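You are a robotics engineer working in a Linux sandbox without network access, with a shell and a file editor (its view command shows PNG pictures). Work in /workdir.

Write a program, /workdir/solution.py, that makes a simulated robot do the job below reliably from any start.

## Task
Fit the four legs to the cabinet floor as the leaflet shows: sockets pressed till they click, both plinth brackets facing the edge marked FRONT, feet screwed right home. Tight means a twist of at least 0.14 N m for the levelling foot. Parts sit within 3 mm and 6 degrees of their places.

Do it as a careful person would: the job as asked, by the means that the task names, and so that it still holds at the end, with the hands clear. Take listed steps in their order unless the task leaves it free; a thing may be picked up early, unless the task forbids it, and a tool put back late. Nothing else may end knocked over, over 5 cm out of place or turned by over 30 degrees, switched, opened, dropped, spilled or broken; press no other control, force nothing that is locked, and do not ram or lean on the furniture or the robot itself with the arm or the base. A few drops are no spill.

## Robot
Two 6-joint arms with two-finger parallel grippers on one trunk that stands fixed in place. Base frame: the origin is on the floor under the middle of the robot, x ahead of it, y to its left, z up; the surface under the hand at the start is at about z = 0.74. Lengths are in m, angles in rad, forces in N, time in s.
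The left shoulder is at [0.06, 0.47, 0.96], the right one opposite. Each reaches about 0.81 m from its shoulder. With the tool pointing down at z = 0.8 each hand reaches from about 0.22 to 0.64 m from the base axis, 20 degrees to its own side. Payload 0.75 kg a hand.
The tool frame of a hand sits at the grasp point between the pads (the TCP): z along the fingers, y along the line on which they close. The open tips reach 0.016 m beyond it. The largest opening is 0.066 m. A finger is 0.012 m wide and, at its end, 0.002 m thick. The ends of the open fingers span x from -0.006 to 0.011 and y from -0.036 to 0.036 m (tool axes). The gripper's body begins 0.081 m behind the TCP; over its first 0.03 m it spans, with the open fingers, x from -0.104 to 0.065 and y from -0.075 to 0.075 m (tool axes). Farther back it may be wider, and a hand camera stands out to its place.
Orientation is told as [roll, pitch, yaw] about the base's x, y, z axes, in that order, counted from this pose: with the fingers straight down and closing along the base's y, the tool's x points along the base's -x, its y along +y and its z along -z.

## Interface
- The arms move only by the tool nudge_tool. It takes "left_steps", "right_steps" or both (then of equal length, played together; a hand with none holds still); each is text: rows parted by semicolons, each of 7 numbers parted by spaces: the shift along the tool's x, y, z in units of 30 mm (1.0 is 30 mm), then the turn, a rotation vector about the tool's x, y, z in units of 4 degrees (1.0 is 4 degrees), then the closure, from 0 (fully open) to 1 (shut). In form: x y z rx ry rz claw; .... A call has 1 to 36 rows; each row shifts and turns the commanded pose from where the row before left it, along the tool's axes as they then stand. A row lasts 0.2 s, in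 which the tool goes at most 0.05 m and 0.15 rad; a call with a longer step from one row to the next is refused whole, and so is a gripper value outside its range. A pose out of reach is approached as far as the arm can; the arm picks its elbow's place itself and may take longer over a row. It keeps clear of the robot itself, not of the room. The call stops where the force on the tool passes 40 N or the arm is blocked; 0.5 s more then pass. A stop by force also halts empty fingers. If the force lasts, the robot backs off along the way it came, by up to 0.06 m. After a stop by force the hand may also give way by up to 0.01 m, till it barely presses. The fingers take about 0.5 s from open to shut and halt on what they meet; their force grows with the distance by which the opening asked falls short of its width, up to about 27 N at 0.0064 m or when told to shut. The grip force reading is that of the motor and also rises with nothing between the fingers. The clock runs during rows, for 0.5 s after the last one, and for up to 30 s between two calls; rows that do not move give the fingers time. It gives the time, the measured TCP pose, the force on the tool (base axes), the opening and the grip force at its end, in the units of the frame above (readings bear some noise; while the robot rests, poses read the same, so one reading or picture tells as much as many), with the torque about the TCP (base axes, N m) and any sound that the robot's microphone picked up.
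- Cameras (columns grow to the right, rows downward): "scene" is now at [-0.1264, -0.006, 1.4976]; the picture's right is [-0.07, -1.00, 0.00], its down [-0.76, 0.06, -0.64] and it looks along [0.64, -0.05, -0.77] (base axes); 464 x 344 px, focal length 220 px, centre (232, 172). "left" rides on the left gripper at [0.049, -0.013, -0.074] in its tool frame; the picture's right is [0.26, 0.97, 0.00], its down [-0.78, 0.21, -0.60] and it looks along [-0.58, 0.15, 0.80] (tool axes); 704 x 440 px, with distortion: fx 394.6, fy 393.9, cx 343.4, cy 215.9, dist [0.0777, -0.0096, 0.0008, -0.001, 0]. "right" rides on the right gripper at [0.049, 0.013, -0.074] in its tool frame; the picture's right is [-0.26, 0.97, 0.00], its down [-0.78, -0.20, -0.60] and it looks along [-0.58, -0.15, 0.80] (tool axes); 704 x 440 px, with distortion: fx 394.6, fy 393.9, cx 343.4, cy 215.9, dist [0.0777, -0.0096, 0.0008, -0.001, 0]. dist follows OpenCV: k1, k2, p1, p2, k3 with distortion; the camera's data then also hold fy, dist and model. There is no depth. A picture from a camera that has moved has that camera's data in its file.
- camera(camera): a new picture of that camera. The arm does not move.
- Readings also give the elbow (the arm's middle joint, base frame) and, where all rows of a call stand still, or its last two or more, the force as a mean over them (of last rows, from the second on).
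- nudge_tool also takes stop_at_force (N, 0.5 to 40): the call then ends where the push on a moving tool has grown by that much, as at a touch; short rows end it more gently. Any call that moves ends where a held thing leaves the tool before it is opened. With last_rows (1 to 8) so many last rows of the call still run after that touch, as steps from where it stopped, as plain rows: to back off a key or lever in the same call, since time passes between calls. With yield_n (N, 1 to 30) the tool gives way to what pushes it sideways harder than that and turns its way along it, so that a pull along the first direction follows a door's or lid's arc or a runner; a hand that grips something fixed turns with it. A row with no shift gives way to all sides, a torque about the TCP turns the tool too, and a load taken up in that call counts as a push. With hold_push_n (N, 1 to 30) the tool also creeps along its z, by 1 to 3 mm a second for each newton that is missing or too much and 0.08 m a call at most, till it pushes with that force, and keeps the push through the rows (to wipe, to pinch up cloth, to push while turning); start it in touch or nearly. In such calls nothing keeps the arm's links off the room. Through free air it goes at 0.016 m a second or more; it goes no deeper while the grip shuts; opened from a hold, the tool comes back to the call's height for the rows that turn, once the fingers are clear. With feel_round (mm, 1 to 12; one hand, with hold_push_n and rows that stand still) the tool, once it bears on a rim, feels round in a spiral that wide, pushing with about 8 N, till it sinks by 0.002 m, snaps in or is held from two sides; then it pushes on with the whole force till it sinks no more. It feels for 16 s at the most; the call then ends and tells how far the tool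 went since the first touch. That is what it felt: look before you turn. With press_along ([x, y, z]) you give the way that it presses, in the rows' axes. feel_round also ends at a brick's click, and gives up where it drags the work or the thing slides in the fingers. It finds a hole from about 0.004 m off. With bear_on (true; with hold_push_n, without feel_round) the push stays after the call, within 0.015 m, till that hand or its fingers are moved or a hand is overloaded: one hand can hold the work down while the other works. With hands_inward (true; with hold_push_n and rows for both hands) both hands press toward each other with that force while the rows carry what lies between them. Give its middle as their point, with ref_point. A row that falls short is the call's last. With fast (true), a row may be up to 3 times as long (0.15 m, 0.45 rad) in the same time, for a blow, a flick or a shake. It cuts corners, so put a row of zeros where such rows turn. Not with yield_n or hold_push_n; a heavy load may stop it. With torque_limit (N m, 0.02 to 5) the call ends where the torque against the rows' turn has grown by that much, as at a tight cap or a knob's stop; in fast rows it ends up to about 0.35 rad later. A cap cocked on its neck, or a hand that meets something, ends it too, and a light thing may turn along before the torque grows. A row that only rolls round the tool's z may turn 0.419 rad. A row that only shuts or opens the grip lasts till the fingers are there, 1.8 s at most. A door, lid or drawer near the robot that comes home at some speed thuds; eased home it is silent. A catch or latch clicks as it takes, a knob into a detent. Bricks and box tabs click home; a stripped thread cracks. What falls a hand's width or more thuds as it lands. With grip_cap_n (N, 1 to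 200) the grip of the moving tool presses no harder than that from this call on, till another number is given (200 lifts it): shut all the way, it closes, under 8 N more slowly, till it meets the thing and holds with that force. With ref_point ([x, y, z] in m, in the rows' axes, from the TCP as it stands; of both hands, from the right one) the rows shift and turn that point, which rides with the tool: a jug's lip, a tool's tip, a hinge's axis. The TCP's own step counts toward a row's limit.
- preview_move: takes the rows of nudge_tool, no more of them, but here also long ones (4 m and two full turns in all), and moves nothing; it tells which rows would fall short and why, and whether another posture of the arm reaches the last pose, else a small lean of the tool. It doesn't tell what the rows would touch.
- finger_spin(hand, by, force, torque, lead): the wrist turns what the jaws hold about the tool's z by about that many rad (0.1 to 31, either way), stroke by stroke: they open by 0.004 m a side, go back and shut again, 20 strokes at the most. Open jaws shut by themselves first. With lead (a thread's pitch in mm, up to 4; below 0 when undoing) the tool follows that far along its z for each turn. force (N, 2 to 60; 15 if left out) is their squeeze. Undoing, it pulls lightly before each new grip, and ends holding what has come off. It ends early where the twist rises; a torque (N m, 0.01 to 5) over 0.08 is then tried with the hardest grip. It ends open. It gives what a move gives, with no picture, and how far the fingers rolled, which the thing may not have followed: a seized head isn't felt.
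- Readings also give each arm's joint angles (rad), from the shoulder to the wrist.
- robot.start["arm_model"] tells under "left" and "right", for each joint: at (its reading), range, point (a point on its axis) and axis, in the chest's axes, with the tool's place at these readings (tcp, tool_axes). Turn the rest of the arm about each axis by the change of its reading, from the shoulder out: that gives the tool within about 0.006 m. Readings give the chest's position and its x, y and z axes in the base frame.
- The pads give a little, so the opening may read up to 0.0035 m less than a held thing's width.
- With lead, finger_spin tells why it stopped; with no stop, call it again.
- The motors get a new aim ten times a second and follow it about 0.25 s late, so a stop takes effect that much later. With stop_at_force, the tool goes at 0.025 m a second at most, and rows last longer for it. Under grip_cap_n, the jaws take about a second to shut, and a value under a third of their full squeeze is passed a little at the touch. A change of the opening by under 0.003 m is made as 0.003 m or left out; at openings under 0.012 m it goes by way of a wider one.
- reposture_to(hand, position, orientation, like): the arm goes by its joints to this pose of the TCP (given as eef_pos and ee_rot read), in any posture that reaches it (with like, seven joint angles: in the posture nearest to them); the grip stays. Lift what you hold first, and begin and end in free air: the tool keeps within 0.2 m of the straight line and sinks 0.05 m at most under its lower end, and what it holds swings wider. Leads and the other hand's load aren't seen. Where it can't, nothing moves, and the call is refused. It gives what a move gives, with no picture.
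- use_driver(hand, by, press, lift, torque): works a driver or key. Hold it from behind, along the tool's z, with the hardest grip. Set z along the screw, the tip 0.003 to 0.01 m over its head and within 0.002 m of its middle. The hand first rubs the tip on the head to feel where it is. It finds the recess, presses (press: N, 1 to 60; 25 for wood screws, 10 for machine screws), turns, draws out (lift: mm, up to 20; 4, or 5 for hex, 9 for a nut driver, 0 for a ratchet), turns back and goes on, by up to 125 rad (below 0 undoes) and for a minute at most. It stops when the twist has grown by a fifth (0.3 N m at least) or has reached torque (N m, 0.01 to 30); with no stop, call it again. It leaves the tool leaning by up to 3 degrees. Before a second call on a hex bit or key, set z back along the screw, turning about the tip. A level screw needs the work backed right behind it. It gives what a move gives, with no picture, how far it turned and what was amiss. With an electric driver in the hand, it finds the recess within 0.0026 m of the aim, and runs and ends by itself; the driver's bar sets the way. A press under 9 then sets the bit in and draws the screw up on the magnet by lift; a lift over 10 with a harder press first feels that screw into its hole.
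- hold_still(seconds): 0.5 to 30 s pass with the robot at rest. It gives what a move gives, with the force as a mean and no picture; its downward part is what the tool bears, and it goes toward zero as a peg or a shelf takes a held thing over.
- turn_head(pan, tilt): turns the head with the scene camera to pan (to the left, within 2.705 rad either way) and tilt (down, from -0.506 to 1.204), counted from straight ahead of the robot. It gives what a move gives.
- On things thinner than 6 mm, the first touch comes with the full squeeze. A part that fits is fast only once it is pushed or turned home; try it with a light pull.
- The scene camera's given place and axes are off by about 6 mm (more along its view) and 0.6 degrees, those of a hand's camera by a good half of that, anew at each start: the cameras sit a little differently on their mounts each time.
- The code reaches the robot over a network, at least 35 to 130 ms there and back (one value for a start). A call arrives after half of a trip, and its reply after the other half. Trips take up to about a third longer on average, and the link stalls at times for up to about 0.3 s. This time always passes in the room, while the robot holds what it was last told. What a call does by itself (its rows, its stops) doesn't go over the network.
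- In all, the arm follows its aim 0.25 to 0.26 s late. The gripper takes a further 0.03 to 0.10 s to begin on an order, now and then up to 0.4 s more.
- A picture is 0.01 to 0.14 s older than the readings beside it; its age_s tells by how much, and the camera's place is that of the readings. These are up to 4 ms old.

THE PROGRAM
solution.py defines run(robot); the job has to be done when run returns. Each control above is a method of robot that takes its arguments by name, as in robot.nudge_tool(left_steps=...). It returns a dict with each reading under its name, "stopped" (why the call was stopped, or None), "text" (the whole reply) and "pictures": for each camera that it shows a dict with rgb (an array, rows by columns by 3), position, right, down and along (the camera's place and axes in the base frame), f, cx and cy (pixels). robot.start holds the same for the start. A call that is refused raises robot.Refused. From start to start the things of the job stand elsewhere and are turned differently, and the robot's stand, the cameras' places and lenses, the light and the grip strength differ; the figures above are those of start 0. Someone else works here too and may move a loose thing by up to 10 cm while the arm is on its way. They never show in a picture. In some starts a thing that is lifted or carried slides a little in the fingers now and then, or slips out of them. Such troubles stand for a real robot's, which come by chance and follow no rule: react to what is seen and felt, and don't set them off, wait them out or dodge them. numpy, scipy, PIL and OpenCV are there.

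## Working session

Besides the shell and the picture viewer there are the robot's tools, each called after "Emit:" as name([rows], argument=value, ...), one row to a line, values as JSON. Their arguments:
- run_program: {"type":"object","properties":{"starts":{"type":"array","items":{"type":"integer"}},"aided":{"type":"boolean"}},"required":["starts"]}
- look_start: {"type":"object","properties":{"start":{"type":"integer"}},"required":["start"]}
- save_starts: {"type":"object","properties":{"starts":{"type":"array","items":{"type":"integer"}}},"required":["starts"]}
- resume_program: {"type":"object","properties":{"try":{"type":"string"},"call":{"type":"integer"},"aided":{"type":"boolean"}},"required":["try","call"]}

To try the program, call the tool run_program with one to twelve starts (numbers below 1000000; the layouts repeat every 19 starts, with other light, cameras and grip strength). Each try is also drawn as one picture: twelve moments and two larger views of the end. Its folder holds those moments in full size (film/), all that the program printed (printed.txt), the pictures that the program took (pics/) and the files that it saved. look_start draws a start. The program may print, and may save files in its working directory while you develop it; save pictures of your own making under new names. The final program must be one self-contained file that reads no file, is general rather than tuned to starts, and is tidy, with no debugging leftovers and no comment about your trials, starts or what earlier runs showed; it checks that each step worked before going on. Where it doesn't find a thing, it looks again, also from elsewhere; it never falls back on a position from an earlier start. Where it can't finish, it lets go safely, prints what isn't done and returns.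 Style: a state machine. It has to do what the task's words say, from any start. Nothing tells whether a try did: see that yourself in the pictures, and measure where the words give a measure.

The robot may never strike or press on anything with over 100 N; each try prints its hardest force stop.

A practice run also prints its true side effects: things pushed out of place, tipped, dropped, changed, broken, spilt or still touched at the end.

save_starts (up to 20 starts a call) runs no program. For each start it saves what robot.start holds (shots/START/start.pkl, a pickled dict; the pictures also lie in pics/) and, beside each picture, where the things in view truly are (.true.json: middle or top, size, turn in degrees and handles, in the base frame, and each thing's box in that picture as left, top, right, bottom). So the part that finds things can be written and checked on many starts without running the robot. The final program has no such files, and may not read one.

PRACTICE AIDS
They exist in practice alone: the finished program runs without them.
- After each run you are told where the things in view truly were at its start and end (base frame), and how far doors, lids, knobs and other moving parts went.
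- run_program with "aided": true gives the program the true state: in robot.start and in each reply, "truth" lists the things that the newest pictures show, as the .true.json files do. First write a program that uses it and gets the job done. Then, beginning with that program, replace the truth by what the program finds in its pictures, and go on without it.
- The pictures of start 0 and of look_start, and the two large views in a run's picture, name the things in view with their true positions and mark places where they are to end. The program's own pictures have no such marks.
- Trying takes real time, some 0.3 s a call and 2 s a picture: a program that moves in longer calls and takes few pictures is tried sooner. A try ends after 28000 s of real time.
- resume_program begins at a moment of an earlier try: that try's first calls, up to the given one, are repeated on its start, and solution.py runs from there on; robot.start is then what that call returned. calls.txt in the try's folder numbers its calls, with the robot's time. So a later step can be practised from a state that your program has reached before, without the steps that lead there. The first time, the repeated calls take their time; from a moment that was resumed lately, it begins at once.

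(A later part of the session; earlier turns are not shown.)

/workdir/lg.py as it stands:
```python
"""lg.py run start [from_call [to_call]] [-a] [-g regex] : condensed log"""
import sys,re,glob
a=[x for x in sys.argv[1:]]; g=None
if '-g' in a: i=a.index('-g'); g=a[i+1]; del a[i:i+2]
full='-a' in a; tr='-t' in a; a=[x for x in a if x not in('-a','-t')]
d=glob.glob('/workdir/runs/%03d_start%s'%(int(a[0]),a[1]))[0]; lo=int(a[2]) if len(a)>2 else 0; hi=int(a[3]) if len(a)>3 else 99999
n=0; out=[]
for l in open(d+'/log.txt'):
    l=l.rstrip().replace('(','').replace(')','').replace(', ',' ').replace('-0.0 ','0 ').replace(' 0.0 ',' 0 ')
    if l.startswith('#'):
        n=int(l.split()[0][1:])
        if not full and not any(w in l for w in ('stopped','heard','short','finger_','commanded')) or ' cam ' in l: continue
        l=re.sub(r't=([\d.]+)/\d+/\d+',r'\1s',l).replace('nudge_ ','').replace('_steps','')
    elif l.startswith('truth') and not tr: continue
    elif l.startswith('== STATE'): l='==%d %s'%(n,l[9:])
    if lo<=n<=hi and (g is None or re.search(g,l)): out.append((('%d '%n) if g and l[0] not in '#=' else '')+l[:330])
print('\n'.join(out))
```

Emit:
run_program(starts=[124,125,126,127,128,129,130,131,132,133,134,135])

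```text
start 124: the program ran to its end; ended at 1813 s after 1017 calls; force stops 0; side effects: none; picture: runs/055_start124/film.png
truly, at the start (base frame, m): cabinet floor middle [0.56, -0.017, 0.749], turned -81.0 degrees; leg tube middle [0.461, -0.318, 0.788], turned -94.0 degrees; leg tube middle [0.536, -0.323, 0.788], turned -94.0 degrees; leg tube middle [0.61, -0.328, 0.788], turned -94.0 degrees; leg tube middle [0.685, -0.333, 0.788], turned -94.0 degrees; plinth bracket middle [0.69, 0.247, 0.748], turned -66.0 degrees; plinth bracket middle [0.753, 0.352, 0.748], turned -102.0 degrees; leg socket middle [0.44, 0.259, 0.76], turned -99.0 degrees; levelling foot middle [0.455, -0.402, 0.767], turned -94.0 degrees; leg socket middle [0.45, 0.349, 0.76], turned -98.0 degrees; levelling foot middle [0.53, -0.407, 0.767], turned -94.0 degrees; leg socket middle [0.556, 0.236, 0.76], turned -93.0 degrees; levelling foot middle [0.605, -0.412, 0.767], turned -94.0 degrees; leg socket middle [0.556, 0.392, 0.76], turned -90.0 degrees; levelling foot middle [0.68, -0.417, 0.767], turned -94.0 degrees
truly, at the end (base frame, m): cabinet floor middle [0.549, -0.015, 0.749], turned -81.0 degrees; leg tube middle [0.654, -0.135, 0.807], turned -83.0 degrees; leg tube middle [0.444, 0.105, 0.806], turned -82.0 degrees; leg tube middle [0.612, 0.132, 0.806], turned 10.0 degrees; plinth bracket middle [0.436, 0.104, 0.806], turned -81.0 degrees; plinth bracket middle [0.479, -0.163, 0.806], turned -81.0 degrees; leg socket middle [0.486, -0.162, 0.767], turned -81.0 degrees; levelling foot middle [0.654, -0.135, 0.842], turned -53.0 degrees; leg socket middle [0.612, 0.132, 0.767], turned -81.0 degrees; levelling foot middle [0.612, 0.132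, 0.842], turned -21.0 degrees; leg socket middle [0.444, 0.105, 0.768], turned -81.0 degrees; levelling foot middle [0.487, -0.162, 0.842], turned -57.0 degrees; leg socket middle [0.654, -0.135, 0.768], turned -81.0 degrees; levelling foot middle [0.444, 0.105, 0.842], turned -52.0 degrees; leg rack middle [0.568, -0.367, 0.754], turned -94.0 degrees
Setback: a bracket cannot be put anywhere as it is held
Setback: a bracket cannot be put anywhere as it is held
Setback: a bracket cannot be put anywhere as it is held
Setback: a bracket cannot be put anywhere as it is held
Setback: a bracket cannot be put anywhere as it is held
Setback: a bracket cannot be put anywhere as it is held
Setback: a bracket cannot be put anywhere as it is held
Setback: a bracket cannot be put anywhere as it is held
All four legs are fitted.

start 125: the program ran to its end; ended at 1560 s after 891 calls; force stops 0; side effects: none; picture: runs/055_start125/film.png
truly, at the start (base frame, m): cabinet floor middle [0.553, 0.003, 0.749], turned -100.0 degrees; leg tube middle [0.407, -0.298, 0.788], turned -92.0 degrees; leg tube middle [0.482, -0.301, 0.788], turned -92.0 degrees; leg tube middle [0.557, -0.304, 0.788], turned -92.0 degrees; leg tube middle [0.632, -0.307, 0.788], turned -92.0 degrees; plinth bracket middle [0.684, 0.272, 0.748], turned -69.0 degrees; plinth bracket middle [0.702, 0.353, 0.748], turned -125.0 degrees; leg socket middle [0.414, 0.275, 0.76], turned -91.0 degrees; levelling foot middle [0.404, -0.382, 0.767], turned -92.0 degrees; leg socket middle [0.417, 0.371, 0.76], turned -84.0 degrees; levelling foot middle [0.479, -0.385, 0.767], turned -92.0 degrees; leg socket middle [0.562, 0.257, 0.76], turned -81.0 degrees; levelling foot middle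 [0.554, -0.388, 0.767], turned -92.0 degrees; leg socket middle [0.566, 0.378, 0.76], turned -51.0 degrees; levelling foot middle [0.629, -0.391, 0.767], turned -92.0 degrees; leg rack middle [0.518, -0.345, 0.754], turned -92.0 degrees
truly, at the end (base frame, m): cabinet floor middle [0.544, 0.001, 0.749], turned -99.0 degrees; leg tube middle [0.438, -0.118, 0.807], turned -100.0 degrees; leg tube middle [0.605, -0.146, 0.806], turned -99.0 degrees; leg tube middle [0.482, 0.149, 0.806], turned -9.0 degrees; leg tube middle [0.649, 0.121, 0.806], turned -8.0 degrees; plinth bracket middle [0.474, 0.15, 0.806], turned -99.0 degrees; plinth bracket middle [0.43, -0.116, 0.806], turned -101.0 degrees; leg socket middle [0.438, -0.118, 0.768], turned -99.0 degrees; levelling foot middle [0.605, -0.146, 0.842], turned -69.0 degrees; leg socket middle [0.649, 0.121, 0.767], turned -99.0 degrees; levelling foot middle [0.649, 0.121, 0.842], turned -38.0 degrees; leg socket middle [0.482, 0.148, 0.767], turned -99.0 degrees; levelling foot middle [0.439, -0.118, 0.842], turned -69.0 degrees; leg socket middle [0.606, -0.145, 0.767], turned -99.0 degrees; levelling foot middle [0.482, 0.149, 0.842], turned -8.0 degrees; leg rack middle [0.515, -0.345, 0.754], turned -92.0 degrees
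Setback: a bracket cannot be put anywhere as it is held
All four legs are fitted.

start 126: the program ran to its end; ended at 1562 s after 854 calls; force stops 0; side effects: none; picture: runs/055_start126/film.png
truly, at the start (base frame, m): cabinet floor middle [0.416, -0.03, 0.749], turned -89.0 degrees; leg tube middle [0.391, -0.291, 0.788], turned -93.0 degrees; leg tube middle [0.465, -0.295, 0.788], turned -93.0 degrees; leg tube middle [0.54, -0.3, 0.788], turned -93.0 degrees; leg tube middle [0.615, -0.304, 0.788], turned -93.0 degrees; plinth bracket middle [0.697, 0.174, 0.748], turned -97.0 degrees; plinth bracket middle [0.707, 0.303, 0.748], turned -140.0 degrees; leg socket middle [0.356, 0.271, 0.76], turned -73.0 degrees; levelling foot middle [0.385, -0.375, 0.767], turned -93.0 degrees; leg socket middle [0.317, 0.369, 0.76], turned -121.0 degrees; levelling foot middle [0.46, -0.379, 0.767], turned -93.0 degrees; leg socket middle [0.479, 0.245, 0.76], turned -87.0 degrees; levelling foot middle [0.535, -0.384, 0.767], turned -93.0 degrees; leg socket middle [0.426, 0.362, 0.76], turned -90.0 degrees; levelling foot middle [0.61, -0.388, 0.767], turned -93.0 degrees; leg rack middle [0.5, -0.339, 0.754], turned -93.0 degrees
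truly, at the end (base frame, m): cabinet floor middle [0.411, -0.031, 0.749], turned -86.0 degrees; leg tube middle [0.335, -0.171, 0.807], turned -86.0 degrees; leg tube middle [0.504, -0.16, 0.806], turned -85.0 degrees; leg tube middle [0.318, 0.098, 0.806], turned -86.0 degrees; leg tube middle [0.487, 0.11, 0.806], turned 3.0 degrees; plinth bracket middle [0.327, -0.171, 0.806], turned -86.0 degrees; plinth bracket middle [0.31, 0.098, 0.806], turned -86.0 degrees; leg socket middle [0.335, -0.171, 0.768], turned -86.0 degrees; levelling foot middle [0.504, -0.16, 0.842], turned -85.0 degrees; leg socket middle [0.504, -0.16, 0.767], turned 94.0 degrees; levelling foot middle [0.487, 0.11, 0.842], turned -27.0 degrees; leg socket middle [0.318, 0.099, 0.767], turned -86.0 degrees; levelling foot middle [0.335, -0.171, 0.842], turned -57.0 degrees; leg socket middle [0.487, 0.109, 0.767], turned -86.0 degrees; levelling foot middle [0.318, 0.098, 0.842], turned -26.0 degrees; leg rack middle [0.5, -0.339, 0.754], turned -93.0 degrees
Setback: a socket is not where it was
Setback: a bracket cannot be put anywhere as it is held
Setback: the fingers did not get hold of a bracket
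All four legs are fitted.

start 127: the program ran to its end; ended at 1388 s after 814 calls; force stops 0; side effects: none; picture: runs/055_start127/film.png
truly, at the start (base frame, m): cabinet floor middle [0.521, -0.013, 0.749], turned -84.0 degrees; leg tube middle [0.436, -0.287, 0.788], turned -88.0 degrees; leg tube middle [0.511, -0.285, 0.788], turned -88.0 degrees; leg tube middle [0.586, -0.283, 0.788], turned -88.0 degrees; leg tube middle [0.661, -0.281, 0.788], turned -88.0 degrees; plinth bracket middle [0.646, 0.238, 0.748], turned -72.0 degrees; plinth bracket middle [0.669, 0.318, 0.748], turned -118.0 degrees; leg socket middle [0.405, 0.249, 0.76], turned -84.0 degrees; levelling foot middle [0.438, -0.371, 0.767], turned -88.0 degrees; leg socket middle [0.425, 0.366, 0.76], turned -81.0 degrees; levelling foot middle [0.513, -0.369, 0.767], turned -88.0 degrees; leg socket middle [0.55, 0.245, 0.76], turned -82.0 degrees; levelling foot middle [0.588, -0.367, 0.767], turned -88.0 degrees; leg socket middle [0.556, 0.364, 0.76], turned -75.0 degrees; levelling foot middle [0.663, -0.365, 0.767], turned -88.0 degrees; leg rack middle [0.549, -0.326, 0.754], turned -88.0 degrees
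truly, at the end (base frame, m): cabinet floor middle [0.512, -0.013, 0.749], turned -84.0 degrees; leg tube middle [0.441, -0.156, 0.806], turned -84.0 degrees; leg tube middle [0.61, -0.139, 0.806], turned -86.0 degrees; leg tube middle [0.414, 0.113, 0.806], turned 5.0 degrees; leg tube middle [0.582, 0.13, 0.806], turned 6.0 degrees; plinth bracket middle [0.405, 0.112, 0.806], turned -87.0 degrees; plinth bracket middle [0.433, -0.158, 0.806], turned -84.0 degrees; leg socket middle [0.441, -0.156, 0.767], turned -84.0 degrees; levelling foot middle [0.61, -0.139, 0.842], turned -55.0 degrees; leg socket middle [0.583, 0.13, 0.767], turned -84.0 degrees; levelling foot middle [0.582, 0.13, 0.842], turned -24.0 degrees; leg socket middle [0.414, 0.113, 0.768], turned -84.0 degrees; levelling foot middle [0.441, -0.156, 0.842], turned -54.0 degrees; leg socket middle [0.61, -0.139, 0.767], turned -84.0 degrees; levelling foot middle [0.414, 0.113, 0.842], turned -55.0 degrees; leg rack middle [0.548, -0.326, 0.754], turned -88.0 degrees
All four legs are fitted.

start 128: the program ran to its end; ended at 1506 s after 848 calls; force stops 0; side effects: none; picture: runs/055_start128/film.png
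truly, at the start (base frame, m): cabinet floor middle [0.549, -0.006, 0.749], turned -88.0 degrees; leg tube middle [0.448, -0.319, 0.788], turned -94.0 degrees; leg tube middle [0.522, -0.325, 0.788], turned -94.0 degrees; leg tube middle [0.597, -0.33, 0.788], turned -94.0 degrees; leg tube middle [0.672, -0.336, 0.788], turned -94.0 degrees; plinth bracket middle [0.644, 0.27, 0.748], turned -84.0 degrees; plinth bracket middle [0.693, 0.398, 0.748], turned -151.0 degrees; leg socket middle [0.411, 0.26, 0.76], turned -60.0 degrees; levelling foot middle [0.442, -0.403, 0.767], turned -94.0 degrees; leg socket middle [0.416, 0.358, 0.76], turned -81.0 degrees; levelling foot middle [0.516, -0.409, 0.767], turned -94.0 degrees; leg socket middle [0.521, 0.259, 0.76], turned -110.0 degrees; levelling foot middle [0.591, -0.414, 0.767], turned -94.0 degrees; leg socket middle [0.523, 0.353, 0.76], turned -78.0 degrees; levelling foot middle [0.666, -0.419, 0.767], turned -94.0 degrees; leg rack middle [0.557, -0.369, 0.754], turned -94.0 degrees
truly, at the end (base frame, m): cabinet floor middle [0.538, -0.008, 0.749], turned -89.0 degrees; leg tube middle [0.456, -0.145, 0.806], turned -89.0 degrees; leg tube middle [0.626, -0.141, 0.806], turned -89.0 degrees; leg tube middle [0.451, 0.125, 0.806], turned -89.0 degrees; leg tube middle [0.621, 0.129, 0.806], turned 1.0 degrees; plinth bracket middle [0.443, 0.125, 0.806], turned -89.0 degrees; plinth bracket middle [0.448, -0.145, 0.806], turned -89.0 degrees; leg socket middle [0.456, -0.145, 0.767], turned -89.0 degrees; levelling foot middle [0.626, -0.141, 0.842], turned -59.0 degrees; leg socket middle [0.621, 0.128, 0.767], turned -89.0 degrees; levelling foot middle [0.621, 0.129, 0.842], turned -29.0 degrees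; leg socket middle [0.451, 0.125, 0.767], turned -89.0 degrees; levelling foot middle [0.456, -0.145, 0.842], turned -59.0 degrees; leg socket middle [0.626, -0.142, 0.767], turned -89.0 degrees; levelling foot middle [0.451, 0.125, 0.842], turned -59.0 degrees; leg rack middle [0.556, -0.369, 0.754], turned -94.0 degrees
All four legs are fitted.

start 129: the program ran to its end; ended at 1495 s after 830 calls; force stops 0; side effects: none; picture: runs/055_start129/film.png
truly, at the start (base frame, m): cabinet floor middle [0.523, -0.035, 0.749], turned -91.0 degrees; leg tube middle [0.488, -0.329, 0.788], turned -79.0 degrees; leg tube middle [0.562, -0.314, 0.788], turned -79.0 degrees; leg tube middle [0.635, -0.299, 0.788], turned -79.0 degrees; leg tube middle [0.709, -0.284, 0.788], turned -79.0 degrees; plinth bracket middle [0.665, 0.225, 0.748], turned -32.0 degrees; plinth bracket middle [0.634, 0.355, 0.748], turned -140.0 degrees; leg socket middle [0.421, 0.223, 0.76], turned -105.0 degrees; levelling foot middle [0.505, -0.411, 0.767], turned -79.0 degrees; leg socket middle [0.406, 0.347, 0.76], turned -99.0 degrees; levelling foot middle [0.578, -0.396, 0.767], turned -79.0 degrees; leg socket middle [0.543, 0.227, 0.76], turned -87.0 degrees; levelling foot middle [0.652, -0.381, 0.767], turned -79.0 degrees; leg socket middle [0.534, 0.407, 0.76], turned -47.0 degrees; levelling foot middle [0.725, -0.367, 0.767], turned -79.0 degrees
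truly, at the end (base frame, m): cabinet floor middle [0.513, -0.034, 0.749], turned -91.0 degrees; leg tube middle [0.595, -0.17, 0.806], turned -92.0 degrees; leg tube middle [0.43, 0.103, 0.807], turned -1.0 degrees; leg tube middle [0.6, 0.1, 0.807], turned -1.0 degrees; plinth bracket middle [0.417, -0.167, 0.806], turned -91.0 degrees; plinth bracket middle [0.422, 0.103, 0.806], turned -91.0 degrees; leg socket middle [0.425, -0.167, 0.767], turned -91.0 degrees; levelling foot middle [0.595, -0.17, 0.842], turned -62.0 degrees; leg socket middle [0.6, 0.1, 0.768], turned -91.0 degrees; levelling foot middle [0.6, 0.1, 0.842], turned -1.0 degrees; leg socket middle [0.43, 0.103, 0.768], turned -91.0 degrees; levelling foot middle [0.425, -0.167, 0.842], turned -61.0 degrees; leg socket middle [0.595, -0.17, 0.767], turned -91.0 degrees; levelling foot middle [0.43, 0.103, 0.842], turned -31.0 degrees; leg rack middle [0.605, -0.348, 0.754], turned -79.0 degrees
Setback: a socket is not where it was
All four legs are fitted.

start 130: the program ran to its end; ended at 1467 s after 837 calls; force stops 0; side effects: none; picture: runs/055_start130/film.png
truly, at the start (base frame, m): cabinet floor middle [0.563, -0.007, 0.749], turned -78.0 degrees; leg tube middle [0.467, -0.335, 0.788], turned -84.0 degrees; leg tube middle [0.542, -0.327, 0.788], turned -84.0 degrees; leg tube middle [0.616, -0.32, 0.788], turned -84.0 degrees; leg tube middle [0.691, -0.312, 0.788], turned -84.0 degrees; plinth bracket middle [0.66, 0.25, 0.748], turned -82.0 degrees; plinth bracket middle [0.693, 0.345, 0.748], turned -135.0 degrees; leg socket middle [0.433, 0.256, 0.76], turned -79.0 degrees; levelling foot middle [0.476, -0.418, 0.767], turned -84.0 degrees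; leg socket middle [0.437, 0.381, 0.76], turned -80.0 degrees; levelling foot middle [0.55, -0.411, 0.767], turned -84.0 degrees; leg socket middle [0.561, 0.257, 0.76], turned -79.0 degrees; levelling foot middle [0.625, -0.403, 0.767], turned -84.0 degrees; leg socket middle [0.542, 0.386, 0.76], turned -77.0 degrees; levelling foot middle [0.7, -0.396, 0.767], turned -84.0 degrees; leg rack middle [0.583, -0.365, 0.754], turned -84.0 degrees
truly, at the end (base frame, m): cabinet floor middle [0.553, -0.008, 0.749], turned -79.0 degrees; leg tube middle [0.662, -0.124, 0.806], turned -78.0 degrees; leg tube middle [0.444, 0.109, 0.806], turned 13.0 degrees; leg tube middle [0.611, 0.141, 0.806], turned 11.0 degrees; plinth bracket middle [0.436, 0.107, 0.806], turned -78.0 degrees; plinth bracket middle [0.486, -0.158, 0.806], turned -77.0 degrees; leg socket middle [0.496, -0.156, 0.767], turned -79.0 degrees; levelling foot middle [0.662, -0.124, 0.842], turned -48.0 degrees; leg socket middle [0.611, 0.141, 0.767], turned -79.0 degrees; levelling foot middle [0.611, 0.141, 0.842], turned 12.0 degrees; leg socket middle [0.444, 0.109, 0.768], turned -79.0 degrees; levelling foot middle [0.495, -0.156, 0.842], turned -44.0 degrees; leg socket middle [0.662, -0.124, 0.768], turned -79.0 degrees; levelling foot middle [0.444, 0.109, 0.842], turned -17.0 degrees; leg rack middle [0.58, -0.366, 0.754], turned -85.0 degrees
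Setback: a socket is not where it was
Setback: a socket slipped out
Setback: a tube slipped out
All four legs are fitted.

start 131: the program ran to its end; ended at 1443 s after 815 calls; force stops 0; side effects: none; picture: runs/055_start131/film.png
truly, at the start (base frame, m): cabinet floor middle [0.549, -0.035, 0.749], turned -92.0 degrees; leg tube middle [0.467, -0.308, 0.788], turned -99.0 degrees; leg tube middle [0.541, -0.32, 0.788], turned -99.0 degrees; leg tube middle [0.615, -0.332, 0.788], turned -99.0 degrees; leg tube middle [0.689, -0.343, 0.788], turned -99.0 degrees; plinth bracket middle [0.712, 0.277, 0.748], turned -70.0 degrees; plinth bracket middle [0.672, 0.404, 0.748], turned -117.0 degrees; leg socket middle [0.459, 0.222, 0.76], turned -98.0 degrees; levelling foot middle [0.454, -0.391, 0.767], turned -99.0 degrees; leg socket middle [0.455, 0.336, 0.76], turned -87.0 degrees; levelling foot middle [0.528, -0.403, 0.767], turned -99.0 degrees; leg socket middle [0.575, 0.227, 0.76], turned -107.0 degrees; levelling foot middle [0.602, -0.414, 0.767], turned -99.0 degrees; leg socket middle [0.569, 0.336, 0.76], turned -78.0 degrees; levelling foot middle [0.676, -0.426, 0.767], turned -99.0 degrees; leg rack middle [0.572, -0.367, 0.754], turned -99.0 degrees
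truly, at the end (base frame, m): cabinet floor middle [0.539, -0.031, 0.749], turned -92.0 degrees; leg tube middle [0.45, -0.164, 0.806], turned -92.0 degrees; leg tube middle [0.62, -0.168, 0.806], turned -91.0 degrees; leg tube middle [0.458, 0.106, 0.807], turned -92.0 degrees; leg tube middle [0.628, 0.102, 0.806], turned -2.0 degrees; plinth bracket middle [0.442, -0.164, 0.806], turned -92.0 degrees; plinth bracket middle [0.45, 0.106, 0.806], turned -91.0 degrees; leg socket middle [0.457, 0.106, 0.768], turned -92.0 degrees; levelling foot middle [0.62, -0.168, 0.842], turned -62.0 degrees; leg socket middle [0.627, 0.102, 0.767], turned -92.0 degrees; levelling foot middle [0.628, 0.102, 0.842], turned -32.0 degrees; leg socket middle [0.45, -0.163, 0.767], turned -92.0 degrees; levelling foot middle [0.45, -0.164, 0.842], turned -61.0 degrees; leg socket middle [0.62, -0.168, 0.767], turned -92.0 degrees; levelling foot middle [0.458, 0.106, 0.842], turned -62.0 degrees; leg rack middle [0.57, -0.367, 0.754], turned -99.0 degrees
All four legs are fitted.

start 132: the program ran to its end; ended at 1470 s after 842 calls; force stops 0; side effects: none; picture: runs/055_start132/film.png
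truly, at the start (base frame, m): cabinet floor middle [0.544, -0.004, 0.749], turned -101.0 degrees; leg tube middle [0.456, -0.333, 0.788], turned -78.0 degrees; leg tube middle [0.529, -0.317, 0.788], turned -78.0 degrees; leg tube middle [0.603, -0.301, 0.788], turned -78.0 degrees; leg tube middle [0.676, -0.285, 0.788], turned -78.0 degrees; plinth bracket middle [0.72, 0.258, 0.748], turned -81.0 degrees; plinth bracket middle [0.654, 0.414, 0.748], turned -101.0 degrees; leg socket middle [0.427, 0.274, 0.76], turned -101.0 degrees; levelling foot middle [0.474, -0.415, 0.767], turned -78.0 degrees; leg socket middle [0.451, 0.358, 0.76], turned -92.0 degrees; levelling foot middle [0.547, -0.399, 0.767], turned -78.0 degrees; leg socket middle [0.565, 0.27, 0.76], turned -86.0 degrees; levelling foot middle [0.621, -0.383, 0.767], turned -78.0 degrees; leg socket middle [0.556, 0.397, 0.76], turned -82.0 degrees; levelling foot middle [0.694, -0.367, 0.767], turned -78.0 degrees; leg rack middle [0.575, -0.35, 0.754], turned -78.0 degrees
truly, at the end (base frame, m): cabinet floor middle [0.532, -0.003, 0.749], turned -102.0 degrees; leg tube middle [0.421, -0.116, 0.807], turned -102.0 degrees; leg tube middle [0.586, -0.153, 0.806], turned -102.0 degrees; leg tube middle [0.478, 0.147, 0.806], turned -12.0 degrees; leg tube middle [0.644, 0.111, 0.806], turned -13.0 degrees; plinth bracket middle [0.413, -0.114, 0.806], turned -102.0 degrees; plinth bracket middle [0.47, 0.149, 0.806], turned -102.0 degrees; leg socket middle [0.478, 0.147, 0.767], turned -102.0 degrees; levelling foot middle [0.586, -0.153, 0.842], turned -72.0 degrees; leg socket middle [0.644, 0.111, 0.767], turned -102.0 degrees; levelling foot middle [0.644, 0.111, 0.842], turned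 -13.0 degrees; leg socket middle [0.421, -0.117, 0.768], turned -102.0 degrees; levelling foot middle [0.421, -0.116, 0.842], turned -50.0 degrees; leg socket middle [0.587, -0.153, 0.767], turned -102.0 degrees; levelling foot middle [0.478, 0.147, 0.842], turned -43.0 degrees; leg rack middle [0.574, -0.35, 0.754], turned -78.0 degrees
All four legs are fitted.

start 133: the program ran to its end; ended at 1415 s after 812 calls; force stops 0; side effects: none; picture: runs/055_start133/film.png
truly, at the start (base frame, m): cabinet floor middle [0.504, -0.067, 0.749], turned -87.0 degrees; leg tube middle [0.407, -0.402, 0.788], turned -68.0 degrees; leg tube middle [0.477, -0.374, 0.788], turned -68.0 degrees; leg tube middle [0.546, -0.346, 0.788], turned -68.0 degrees; leg tube middle [0.616, -0.318, 0.788], turned -68.0 degrees; plinth bracket middle [0.632, 0.228, 0.748], turned -60.0 degrees; plinth bracket middle [0.72, 0.3, 0.748], turned -158.0 degrees; leg socket middle [0.402, 0.206, 0.76], turned -114.0 degrees; levelling foot middle [0.439, -0.48, 0.767], turned -68.0 degrees; leg socket middle [0.391, 0.342, 0.76], turned -86.0 degrees; levelling foot middle [0.508, -0.452, 0.767], turned -68.0 degrees; leg socket middle [0.527, 0.21, 0.76], turned -76.0 degrees; levelling foot middle [0.578, -0.424, 0.767], turned -68.0 degrees; leg socket middle [0.508, 0.352, 0.76], turned -64.0 degrees; levelling foot middle [0.647, -0.395, 0.767], turned -68.0 degrees; leg rack middle [0.527, -0.399, 0.754], turned -68.0 degrees
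truly, at the end (base frame, m): cabinet floor middle [0.495, -0.063, 0.749], turned -87.0 degrees; leg tube middle [0.574, 0.076, 0.806], turned 3.0 degrees; leg tube middle [0.586, -0.194, 0.806], turned -89.0 degrees; leg tube middle [0.405, 0.069, 0.807], turned 3.0 degrees; plinth bracket middle [0.397, 0.068, 0.806], turned -88.0 degrees; plinth bracket middle [0.408, -0.201, 0.806], turned -89.0 degrees; leg socket middle [0.416, -0.201, 0.768], turned 93.0 degrees; levelling foot middle [0.417, -0.201, 0.842], turned -27.0 degrees; leg socket middle [0.574, 0.076, 0.767], turned -87.0 degrees; levelling foot middle [0.574, 0.076, 0.842], turned 2.0 degrees; leg socket middle [0.404, 0.068, 0.768], turned -87.0 degrees; levelling foot middle [0.586, -0.194, 0.842], turned -29.0 degrees; leg socket middle [0.586, -0.194, 0.767], turned -87.0 degrees; levelling foot middle [0.405, 0.069, 0.842], turned -27.0 degrees; leg rack middle [0.527, -0.399, 0.754], turned -68.0 degrees
Setback: a bracket cannot be put anywhere as it is held
All four legs are fitted.

start 134: the program ran to its end; ended at 1581 s after 882 calls; force stops 0; side effects: none; picture: runs/055_start134/film.png
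truly, at the start (base frame, m): cabinet floor middle [0.549, 0.004, 0.749], turned -100.0 degrees; leg tube middle [0.469, -0.301, 0.788], turned -86.0 degrees; leg tube middle [0.543, -0.296, 0.788], turned -86.0 degrees; leg tube middle [0.618, -0.291, 0.788], turned -86.0 degrees; leg tube middle [0.693, -0.286, 0.788], turned -86.0 degrees; plinth bracket middle [0.669, 0.277, 0.748], turned -74.0 degrees; plinth bracket middle [0.694, 0.387, 0.748], turned -105.0 degrees; leg socket middle [0.454, 0.256, 0.76], turned -88.0 degrees; levelling foot middle [0.474, -0.385, 0.767], turned -86.0 degrees; leg socket middle [0.403, 0.38, 0.76], turned -98.0 degrees; levelling foot middle [0.549, -0.38, 0.767], turned -86.0 degrees; leg socket middle [0.567, 0.277, 0.76], turned -96.0 degrees; levelling foot middle [0.624, -0.375, 0.767], turned -86.0 degrees; leg socket middle [0.549, 0.399, 0.76], turned -107.0 degrees; levelling foot middle [0.699, -0.37, 0.767], turned -86.0 degrees
truly, at the end (base frame, m): cabinet floor middle [0.541, 0.005, 0.749], turned -100.0 degrees; leg tube middle [0.434, -0.114, 0.806], turned -100.0 degrees; leg tube middle [0.602, -0.142, 0.806], turned -101.0 degrees; leg tube middle [0.481, 0.153, 0.807], turned -10.0 degrees; leg tube middle [0.648, 0.124, 0.806], turned -9.0 degrees; plinth bracket middle [0.473, 0.155, 0.806], turned -101.0 degrees; plinth bracket middle [0.427, -0.112, 0.806], turned -100.0 degrees; leg socket middle [0.481, 0.153, 0.768], turned -100.0 degrees; levelling foot middle [0.602, -0.142, 0.842], turned -71.0 degrees; leg socket middle [0.648, 0.124, 0.767], turned -100.0 degrees; levelling foot middle [0.648, 0.124, 0.842], turned -39.0 degrees; leg socket middle [0.435, -0.113, 0.767], turned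 -100.0 degrees; levelling foot middle [0.434, -0.114, 0.842], turned -40.0 degrees; leg socket middle [0.602, -0.142, 0.767], turned -100.0 degrees; levelling foot middle [0.481, 0.153, 0.842], turned -14.0 degrees; leg rack middle [0.583, -0.336, 0.754], turned -86.0 degrees
Setback: a socket slipped out
Setback: a tube slipped out
Setback: a bracket is not where it was
All four legs are fitted.

start 135: the program ran to its end; ended at 1457 s after 829 calls; force stops 0; side effects: none; picture: runs/055_start135/film.png
truly, at the start (base frame, m): cabinet floor middle [0.566, -0.025, 0.749], turned -93.0 degrees; leg tube middle [0.451, -0.276, 0.788], turned -102.0 degrees; leg tube middle [0.524, -0.292, 0.788], turned -102.0 degrees; leg tube middle [0.597, -0.307, 0.788], turned -102.0 degrees; leg tube middle [0.671, -0.323, 0.788], turned -102.0 degrees; plinth bracket middle [0.692, 0.235, 0.748], turned -66.0 degrees; plinth bracket middle [0.693, 0.36, 0.748], turned -122.0 degrees; leg socket middle [0.441, 0.245, 0.76], turned -86.0 degrees; levelling foot middle [0.433, -0.358, 0.767], turned -102.0 degrees; leg socket middle [0.443, 0.395, 0.76], turned -82.0 degrees; levelling foot middle [0.506, -0.374, 0.767], turned -102.0 degrees; leg socket middle [0.557, 0.279, 0.76], turned -84.0 degrees; levelling foot middle [0.58, -0.39, 0.767], turned -102.0 degrees; leg socket middle [0.541, 0.4, 0.76], turned -87.0 degrees; levelling foot middle [0.653, -0.405, 0.767], turned -102.0 degrees; leg rack middle [0.552, -0.341, 0.754], turned -102.0 degrees
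truly, at the end (base frame, m): cabinet floor middle [0.558, -0.025, 0.749], turned -94.0 degrees; leg tube middle [0.634, -0.165, 0.806], turned -95.0 degrees; leg tube middle [0.482, 0.115, 0.806], turned -94.0 degrees; leg tube middle [0.651, 0.104, 0.806], turned -94.0 degrees; plinth bracket middle [0.456, -0.154, 0.806], turned -94.0 degrees; plinth bracket middle [0.474, 0.116, 0.806], turned -94.0 degrees; leg socket middle [0.482, 0.115, 0.767], turned -94.0 degrees; levelling foot middle [0.634, -0.165, 0.842], turned -91.0 degrees; leg socket middle [0.652, 0.104, 0.767], turned -94.0 degrees; levelling foot middle [0.651, 0.104, 0.842], turned -64.0 degrees; leg socket middle [0.464, -0.154, 0.768], turned -94.0 degrees; levelling foot middle [0.464, -0.154, 0.842], turned -64.0 degrees; leg socket middle [0.634, -0.166, 0.767], turned -94.0 degrees; levelling foot middle [0.482, 0.115, 0.842], turned -34.0 degrees; leg rack middle [0.55, -0.341, 0.754], turned -102.0 degrees
Setback: a socket slipped out
All four legs are fitted.
```

```bash
cd /workdir && python3 lg.py 55 124 -a | grep -E "==|chosen|place|held|SETBACK|confirm|down|close_on" | awk '/chosen bracket/{f=1} f' | head -130 | cut -c1-170
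```

```text
chosen bracket left 14.7 [0.6974 0.2424 0.7399 23.4 0.0] tilt 29 tool 29
==416 pick bracket left 1 1
confirm bracket 0.89 126 [0.8 0.4 0 0.0 0 -0.4]
close_on [-0.2 -0.2 0.7 -0.1 0 0.0] 0.0476 0.066
held bracket 0.8 110 [0.3 -0.1 1.4 0 -0.2 0.2] 0.0462
==424 carry bracket left 1 1
place inf -1 1 [-0.085 0.135 0.04 0 0.0] tool 29
SETBACK a bracket cannot be put anywhere as it is held
==424 put_back bracket left -1 1
==425 set_down bracket left None
down [1.5 -1.1 1.5 -0.3 -0.3 -0.1] [-5.5  2.   3.5]
==431 choose bracket left None
chosen bracket left 14.3 [0.763 0.3418 0.7399 -12.8 0.0] tilt 36 tool 36
==431 pick bracket left None
confirm bracket 0.89 132 [0.3 0.7 0 0.0 0 -0.4]
close_on [1.1 -1.4 0.7 -0.3 0.2 0.0] 0.0476 0.066
held bracket 0.86 113 [0.5 0.4 0.9 -0.1 0 0.7] 0.0469
==439 carry bracket left None
place inf -1 1 [-0.085 0.135 0.04 0 0.0] tool 36
SETBACK a bracket cannot be put anywhere as it is held
==439 put_back bracket left -1 1
==440 set_down bracket left None
down [2.9 1.0 1.0 -0.1 -0.6 0.2] [-5.5  1.2  4.7]
==446 choose bracket left None
chosen bracket left 16.5 [0.6998 0.2427 0.7399 22.9 0.0] tilt 36 tool 36
==446 pick bracket left None
confirm bracket 0.82 152 [0.8 0.8 0 0.0 0 0.4]
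close_on [-0.6 0 -0.1 -0.2 -0.3 -0.1] 0.0483 0.066
held bracket 0.73 102 [0.1 2.5 2.3 0.3 -0.3 -1.2] 0.0469
==455 carry bracket left None
place inf -1 1 [-0.085 0.135 0.04 0 0.0] tool 36
SETBACK a bracket cannot be put anywhere as it is held
==455 put_back bracket left -1 1
==456 set_down bracket left None
down [1.3 -2.4 2.5 -0.5 -0.3 -0.2] [-5.5  1.4  4.5]
==462 choose bracket left None
chosen bracket left 18.1 [0.7023 0.2421 0.7399 23.1 0.0] tilt 43 tool 43
==462 pick bracket left None
confirm bracket 0.79 99 [1.5 -3.3 0 0.0 0 0.1]
close_on [0.2 -0.3 0.9 0 0.2 -0.0] 0.0419 0.066
held bracket 0.85 98 [0.9 0.1 1.0 0.1 -0.9 -0.3] 0.0406
==470 carry bracket left None
place inf -1 1 [-0.085 0.135 0.04 0 0.0] tool 42
SETBACK a bracket cannot be put anywhere as it is held
==470 put_back bracket left -1 1
==471 set_down bracket left None
down [2.0 -1.4 1.1 -0.1 -0.2 0.1] [-5.4  2.7  4. ]
==477 choose bracket left None
chosen bracket left 17.4 [0.7665 0.3428 0.7399 -13.1 0.0] tilt 36 tool 36
==477 pick bracket left None
confirm bracket 0.9 131 [0.7 0.5 0 0.0 0 -0.1]
close_on [0.4 0.9 0.6 -0.3 0.1 -0.1] 0.0476 0.066
held bracket 0.87 114 [0.9 -0.4 1.8 0.1 -0.5 -0.8] 0.0469
==485 carry bracket left None
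place 10.2 None [0.04 -0.035 0 -15.0 0.0] tool 36
held bracket 0.84 112 [0.1 0 0 0 0 -0.0] 0.0469
==489 set_down bracket left None
down [1.3 -1.0 1.2 0 -0.5 -0.3] [-2.6  3.9  4.6]
==495 choose bracket left None
chosen bracket right 2.2 [0.4592 -0.0414 0.7585 -15.3 0.0] tilt 8 tool 8
==495 pick bracket right None
confirm bracket 0.82 132 [0.1 0.3 0 0.0 0 -0.1]
close_on [-0.2 0 0.6 -0.1 0 -0.1] 0.0419 0.066
held bracket 0.74 113 [-0.3 -0.3 -0.1 0.5 -2.1 -0.1] 0.0406
==505 carry bracket right None
place 0.3 -1 -1 [-0.085 -0.135 0.04 0 0.0] tool 6
held bracket 0.71 100 [-0.1 0 0.2 0.1 -0.2 -0.2] 0.0406
==508 insert bracket right -1 -1
==521 inspect bracket right -1 -1
==523 choose bracket right -1 -1
chosen bracket left 23.5 [0.7073 0.2391 0.7399 23.2 0.0] tilt 29 tool 29
==523 pick bracket left -1 -1
confirm bracket 0.83 120 [0.8 0.8 0 0.0 0 0.0]
close_on [0.2 -1.3 -0.5 0.4 0.3 0.2] 0.0476 0.066
held bracket 0.84 110 [2.0 -0.1 1.9 0.1 -1.0 0.7] 0.0465
==532 carry bracket left -1 -1
place inf -1 1 [-0.085 0.135 0.04 0 0.0] tool 28
SETBACK a bracket cannot be put anywhere as it is held
==532 put_back bracket left -1 1
==533 set_down bracket left None
down [1.5 -0.4 1.5 0.1 -0.2 -0.1] [-6.3  3.   5.1]
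==539 choose bracket left None
chosen bracket left 24.1 [0.7092 0.2404 0.7399 23.2 0.0] tilt 43 tool 43
==539 pick bracket left None
confirm bracket 0.73 141 [-0.2 0.8 0 0.0 0 0.4]
close_on [-1.0 0.9 -0.2 -0.1 0.2 -0.0] 0.0483 0.066
held bracket 0.76 104 [-0.1 2.8 2.5 0.4 -0.1 -1.7] 0.0473
==547 carry bracket left None
place inf -1 1 [-0.085 0.135 0.04 0 0.0] tool 43
SETBACK a bracket cannot be put anywhere as it is held
==547 put_back bracket left -1 1
==548 set_down bracket left None
down [2.1 -1.5 2.3 -0.2 -0.2 0.3] [-5.4  1.3  5.6]
==554 choose bracket left None
chosen bracket left 26.1 [0.7113 0.2405 0.7399 23.9 0.0] tilt 43 tool 43
==554 pick bracket left None
confirm bracket 0.8 105 [2.4 -3.0 0 0.0 0 0.4]
close_on [0.1 -1.4 0.5 0.3 -0.4 0.2] 0.0419 0.066
held bracket 0.77 99 [0.0 0.2 2.0 0.2 -1.0 2.6] 0.0409
==563 carry bracket left None
place inf -1 1 [-0.085 0.135 0.04 0 0.0] tool 42
SETBACK a bracket cannot be put anywhere as it is held
==563 put_back bracket left -1 1
==564 set_down bracket left None
down [1.5 -0.8 2.0 -0.2 0 0.3] [-6.6  3.3  4.9]
==570 choose bracket left None
chosen bracket left 28.5 [0.7164 0.2386 0.7399 24.6 0.0] tilt 43 tool 43
==570 pick bracket left None
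confirm bracket 0.72 142 [0.4 0.2 0 0.0 0 0.1]
close_on [0.2 1.4 0 0 -0.1 -0.0] 0.0483 0.066
held bracket 0.79 106 [-0.1 2.6 2.3 0.3 0 -1.7] 0.0469
==578 carry bracket left None
place inf -1 1 [-0.085 0.135 0.04 0 0.0] tool 43
SETBACK a bracket cannot be put anywhere as it is held
==578 put_back bracket left -1 1
==579 set_down bracket left None
down [1.1 -3.7 2.4 -0.5 -0.2 -0.3] [-6.3  1.5  5.3]
==585 choose bracket left None
chosen bracket left 30.3 [0.7193 0.2361 0.7399 24.4 0.0] tilt 43 tool 43
==585 pick bracket left None
confirm bracket 0.81 121 [2.4 -2.9 0 0.0 0 0.4]
close_on [-1.1 -1.3 -0.3 0.1 -0.1 -0.2] 0.0475 0.066
held bracket 0.9 118 [-0.2 0.1 2.2 0.4 -0.5 0.2] 0.0465
==593 carry bracket left None
place 12.6 None [0.04 0.035 0 15.0 0.0] tool 43
held bracket 0.78 110 [0.1 0.1 0.1 0 -0.1 0.1] 0.0465
==596 set_down bracket left None
down [1.4 -2.4 1.8 -0.3 -0.6 -0.3] [-2.5  4.2  6.3]
==602 choose bracket left None
chosen bracket left 2.9 [0.4603 0.0276 0.759 14.7 0.0] tilt 8 tool 8
```

```bash
cd /workdir && cat src/55_planner.py
```

```text
# ----------------------------------------------------------------------------
# Choosing grips and ways that the arms can reach without touching anything
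# ----------------------------------------------------------------------------

def hand_points(opening):
    """Points on the hand, with some room to spare round all but the fingertips."""
    points = []
    for share in (0, 0.15, 0.35, 0.6, 1.0):
        xs = np.array([-0.0014, 0.0035, 0.0083]) + share * np.array([-0.021, 0, 0.013])
        ys = opening / 2 + np.array([0, 0.002]) + share * np.array([0.005, 0.024])
        points += [(x, w * y, 0.016 - 0.051 * share) for x in xs for y in ys for w in (1, -1)]
    points += [(x, y, -0.075) for x in np.linspace(-0.108, 0.069, 7) for y in np.linspace(-0.08, 0.08, 6)]
    points += [(x, y, -0.111) for x in (-0.11, 0.071) for y in np.linspace(-0.08, 0.08, 6)]
    points += [(x, y, z) for x, z in ((0.035, -0.056), (0.072, -0.066)) for y in (-0.035, 0, 0.035)]
    points += [(x, y, z) for z in (-0.16, -0.22) for x, y in ring_points(0.06, np.arange(8) * np.pi / 4)]
    return np.array(points)


def snug(width):
    """The least opening with which the fingers safely come down round something of that width."""
    return min(width + 0.013, FULL_OPENING)


HAND = hand_points(FULL_OPENING)
TRUNK_ROOM = 0.23


class Terrain:
    """The height of everything on the table, on a grid, with each thing widened by a margin."""
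    CELL, CORNER, SIZE = 0.004, np.array([0.0, -0.8]), np.array([280, 400])
    DECK_EDGE, DECK_TOP = 0.175, 0.84

    def __init__(self, table, things, margin):
        heights = np.full(self.SIZE, table, np.float32)
        heights[:round(self.DECK_EDGE / self.CELL)] = self.DECK_TOP
        solids = [moved(pose, corners) for shape, pose in things for corners in shape.corners]
        for corners in sorted(solids, key=lambda corners: corners[:, 2].max()):
            outline = cv2.convexHull(np.ascontiguousarray(self.cells(corners)[:, ::-1]))
            cv2.fillConvexPoly(heights, outline, max(corners[:, 2].max(), table))
        width = 2 * round(margin / self.CELL) + 1
        self.heights = cv2.dilate(heights, cv2.getStructuringElement(cv2.MORPH_ELLIPSE, (width, width)))

    def cells(self, points):
        return np.clip(np.rint((points[..., :2] - self.CORNER) / self.CELL), 0, self.SIZE - 1).astype(np.int32)

    def under(self, points):
        cells = self.cells(points)
        return self.heights[cells[..., 0], cells[..., 1]]

    def clearance(self, poses, points):
        """For each pose, how high the lowest of its points stands over what is under it."""
        placed = points @ poses[..., :3, :3].swapaxes(-1, -2) + poses[..., None, :3, 3]
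        return (placed[..., 2] - self.under(placed)).min(-1)


def strain(arm, tools):
    """What it costs the arm to bring its tool to each of these poses; endless where it cannot."""
    wrist, (x, y, z) = arm.wrist(tools), np.moveaxis(tools[..., :3, :3], -1, 0)
    stretch = np.linalg.norm(wrist + 0.015 * UP, axis=-1) / arm.span
    outward = unit(wrist * (1, 1, 0))
    rise, fold = np.arcsin(unit(wrist)[..., 2]), np.arccos(np.minimum(stretch, 1))
    slope, shoulder_room = (rise - fold)[..., None], rise + fold - arm.lowest_rise
    forearm = outward * np.cos(slope) + UP * np.sin(slope)
    hinge = np.cross(forearm, z)
    bend = np.sum(hinge * np.cross(UP, outward), -1)
    sway = np.sqrt(np.maximum(np.sum(hinge ** 2, -1) - bend ** 2, 0))
    roll = np.arctan2(np.sum(hinge * x, -1), np.sum(hinge * y, -1))
    lean = np.arccos(np.clip(-z[..., 2], -1, 1))
    cost = (np.maximum(stretch - 0.88, 0) / 0.06) ** 2 + (lean / (20 * DEG)) ** 2 + 0.5 * (roll / (90 * DEG)) ** 2
    cost += (np.maximum(0.5 - bend, 0) / 0.2) ** 2 + (np.maximum(0.11 - shoulder_room, 0) / 0.03) ** 2
    cost += (np.maximum(np.abs(roll) - 110 * DEG, 0) / (20 * DEG)) ** 2
    cost += (np.maximum(TRUNK_ROOM - np.linalg.norm((wrist + arm.shoulder)[..., :2], axis=-1), 0) / 0.015) ** 2
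    fine = (stretch < 0.972) & (stretch > 0.35) & (shoulder_room > 0) & (np.abs(roll) < 150 * DEG)
    fine &= (bend > 0.12 + 0.2 * sway) & (np.sum(forearm * z, -1) > np.cos(arm.limits[1, 4] - 0.2))
    return np.where(fine, cost, np.inf)


def effort(arm, tools, terrain):
    """The same, and endless also where the open hand has no room."""
    costs = strain(arm, tools)
    fine = costs < np.inf
    costs[fine] += np.where(terrain.clearance(tools[fine], HAND) > 0, 0, np.inf)
    return costs


class Routes:
    """The cheapest ways for a part into one of the open seats, if need be by way of setting it
    down on the floor and taking it anew: with another grip or hand, or to stand it upright."""
    STOPS = np.mgrid[-0.1:0.05:0.035, -0.035:0.04:0.035].reshape(2, -1).T
    REGRASP = 4.0

    def __init__(self, arms, terrain, edge, kind, floor, legs, toppled):
        self.kind, self.terrain, self.floor = kind, terrain, floor
        turns = np.arange(kind.symmetry) * 2 * np.pi / kind.symmetry
        self.legs = [leg for leg in legs for _ in turns]
        homes = np.array([floor @ on_leg(leg, kind.seat, turn) for leg in legs for turn in turns])
        spots = np.array([floor @ upright(x, y, 0, yaw * DEG) for x, y in self.STOPS for yaw in ALL_ROUND])
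        stances = slice(None if toppled else 1)
        released = spots[:, None] @ kind.releases[stances]
        settled = released @ kind.tipping[stances]
        free = np.minimum(terrain.clearance(released, kind.corners), terrain.clearance(settled, kind.corners)) > -0.001
        released, settled = released[free], settled[free]
        tips = np.any(np.abs(released - settled) > 0.01, (1, 2))
        risk = 2 * tips + 30 * np.maximum(edge + 0.13 - settled[:, 0, 3], 0)
        self.places = np.concatenate([homes, released])
        misfit = kind.misfit(kind.grips)
        fitting = {arm: effort(arm, homes[:, None] @ kind.grips, terrain).min(0) + misfit for arm in arms}
        putting = {arm: effort(arm, released[:, None] @ kind.grips, terrain) for arm in arms}
        taking = {arm: effort(arm, settled[:, None] @ kind.grips, terrain) if toppled else putting[arm] for arm in arms}
        self.onward = {arm: fitting[arm] + kind.awkward for arm in arms}
        for _ in range(5):
            self.to_go = np.min([(taking[arm] + self.onward[arm]).min(1) for arm in arms], 0) + self.REGRASP + risk
            by_stop = {arm: (putting[arm] + self.to_go[:, None]).min(0, initial=np.inf) for arm in arms}
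            self.onward = {arm: np.minimum(fitting[arm], by_stop[arm]) + kind.awkward for arm in arms}

    def take(self, bench, part, failed):
        """The cost, arm and grip of the best way to take a part, away from the tool poses that have failed.
        A round part that has toppled can be gripped from any side."""
        rolls = ALL_ROUND if self.kind.round and not part.erect else [0]
        grips = np.array([upright(yaw=roll * DEG) @ self.kind.grips for roll in rolls])
        tools = part.pose @ grips
        extra = bench.crowding(part, tools, self.kind.widths)
        for tool in failed:
            extra += 3 * (np.linalg.norm((tools - tool)[..., :3, :] * (1, 1, 1, 20), axis=(-2, -1)) < 0.6)
        costs = {arm: strain(arm, tools) + onward + extra for arm, onward in self.onward.items()}
        arm = min(costs, key=lambda arm: costs[arm].min())
        return costs[arm].min(), arm, grips.reshape(-1, 4, 4)[costs[arm].argmin()]

    def put(self, arm, grip, regrasp):
        """For the part as it is held: the cost of its best place, that place on the floor, and a seat's leg."""
        fitting = np.full(len(self.legs), np.inf if regrasp else self.kind.misfit(grip))
        costs = effort(arm, self.places @ grip, self.terrain) + np.r_[fitting, self.to_go]
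        best = costs.argmin()
        return costs[best], inverse(self.floor) @ self.places[best], self.legs[best] if best < len(self.legs) else None


def way_over(arm, target, terrain, points, lowest):
    """Poses that lead up, across and down to the target with the points of the tool clear of everything."""
    start, turning = arm.pose, arm.posture(target) - arm.angles
    count = int(max(apart(start, target) / 0.038, np.linalg.norm(turning[3:]) / 0.2)) + 1
    shares = np.linspace(0, 1, count + 1)
    turns = [arm.true_chain(arm.angles + share * turning)[0][:3, :3] for share in shares]
    path = frames(start[:3, 3] + np.outer(shares, target[:3, 3] - start[:3, 3]), turns)
    height = max((path[:, 2, 3] - terrain.clearance(path, points)).max() + 0.018, lowest)
    path = [arm.within_reach(raised(pose, max(height - pose[2, 3], 0))) for pose in path]
    return path[:1] + path + path[-1:] + [target]
```

```bash
cd /workdir && ls runs/055_start124/*job.pkl | sed -n 8,16p; sed -n 40,71p dev/debug.py; cat dev/lib.py | head -30
```

```text
runs/055_start124/k264_job.pkl
runs/055_start124/k292_job.pkl
runs/055_start124/k319_job.pkl
runs/055_start124/k340_job.pkl
runs/055_start124/k369_job.pkl
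runs/055_start124/k388_job.pkl
runs/055_start124/k416_job.pkl
runs/055_start124/k431_job.pkl
runs/055_start124/k446_job.pkl
import io
def _named(): return {**{k.name:k for k in KINDS},'FLOOR':FLOOR,'LEAFLET':LEAFLET,'POCKET':POCKET,**{'c'+c.__name__:c for c in (Job,Arm,Bench,Survey,Part,Picture)}}
def snapshot(job):
    arms=job.arms if isinstance(job,Job) else job.survey.arms; robots=[a.robot for a in arms]
    for a in arms: a.robot=None
    try: return _snapshot(job)
    finally:
        for a,r in zip(arms,robots): a.robot=r
def _snapshot(job):
    names={id(v):k for k,v in _named().items()}; cls=(Job,Arm,Bench,Survey,Part,Picture); seen={}
    def enc(o):
        if id(o) in names and not isinstance(o,(int,float,str)): return ('@',names[id(o)])
        if isinstance(o,cls):
            if id(o) in seen: return ('&',seen[id(o)])
            seen[id(o)]=n=len(seen); return ('#',n,'c'+type(o).__name__,{k:enc(v) for k,v in o.__dict__.items() if k not in('rgb','channels','screens','first')})
        if isinstance(o,list): return ('[',[enc(v) for v in o])
        if isinstance(o,tuple): return ('(',[enc(v) for v in o])
        return ('=',o)
    return enc(job)
def restore(data):
    names=_named(); seen={}
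    def dec(e):
        if e[0]=='@': return names[e[1]]
        if e[0]=='&': return seen[e[1]]
        if e[0]=='#':
            o=seen[e[1]]=object.__new__(names[e[2]])
            for k,v in e[3].items(): setattr(o,k,dec(v))
            return o
        if e[0]=='[': return [dec(v) for v in e[1]]
        if e[0]=='(': return tuple(dec(v) for v in e[1])
        return e[1]
    return dec(data)
import glob, os, sys, pickle, json, time
import numpy as np, cv2
from scipy.spatial import ConvexHull
from scipy.spatial.transform import Rotation
from scipy.optimize import least_squares
np.set_printoptions(precision=4,suppress=True,linewidth=170)
for _f in sorted(glob.glob('/workdir/src/[0-9]*.py')):
    exec(compile(open(_f).read(),_f,'exec'),globals())
    if _f.endswith('10_geometry.py'): exec(open('/workdir/dev/debug.py').read(),globals())
def save(n,rgb): cv2.imwrite('/workdir/tmp/'+n,np.ascontiguousarray(rgb[...,::-1]))
def readpose(r,h): return frame(r[h+'_eef_pos'],Rotation.from_euler('xyz',r[h+'_ee_rot']).as_matrix()@TOOL_DOWN)
def draw(pic,items,scale=1,gamma=0.6,flip=True):
    im=(255*(pic.rgb/255.)**gamma).astype(np.uint8)
    im=cv2.resize(im,None,fx=scale,fy=scale,interpolation=cv2.INTER_CUBIC)
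    for shape,pose,*col in items:
        o=Outline(pic,shape,pose)
        for p,s in zip(o.pixels,o.sides):
            q=(p+0.5)*scale-0.5
            cv2.circle(im,(int(q[0]*16),int(q[1]*16)),int(12*max(1,scale/2)),col[0] if col else ((255,0,0) if s else (0,255,255)),-1,cv2.LINE_AA,4)
    return np.ascontiguousarray(im[::-1,::-1]) if flip else im
def sheet(ims,cols,name='m.png',labels=None):
    H=max(i.shape[0] for i in ims);W=max(i.shape[1] for i in ims)
    ims=[np.ascontiguousarray(np.pad(i,((0,H-i.shape[0]),(0,W-i.shape[1]),(0,0)))) for i in ims]
    if labels:
        for i,l in zip(ims,labels): cv2.putText(i,str(l),(4,14),0,0.5,(255,255,0),1)
    while len(ims)%cols: ims.append(ims[0]*0)
    save(name,np.vstack([np.hstack(ims[i:i+cols]) for i in range(0,len(ims),cols)]))
def start(i): return pickle.load(open(f'/workdir/shots/{i}/start.pkl','rb'))
def truth(i):
    th={}
```

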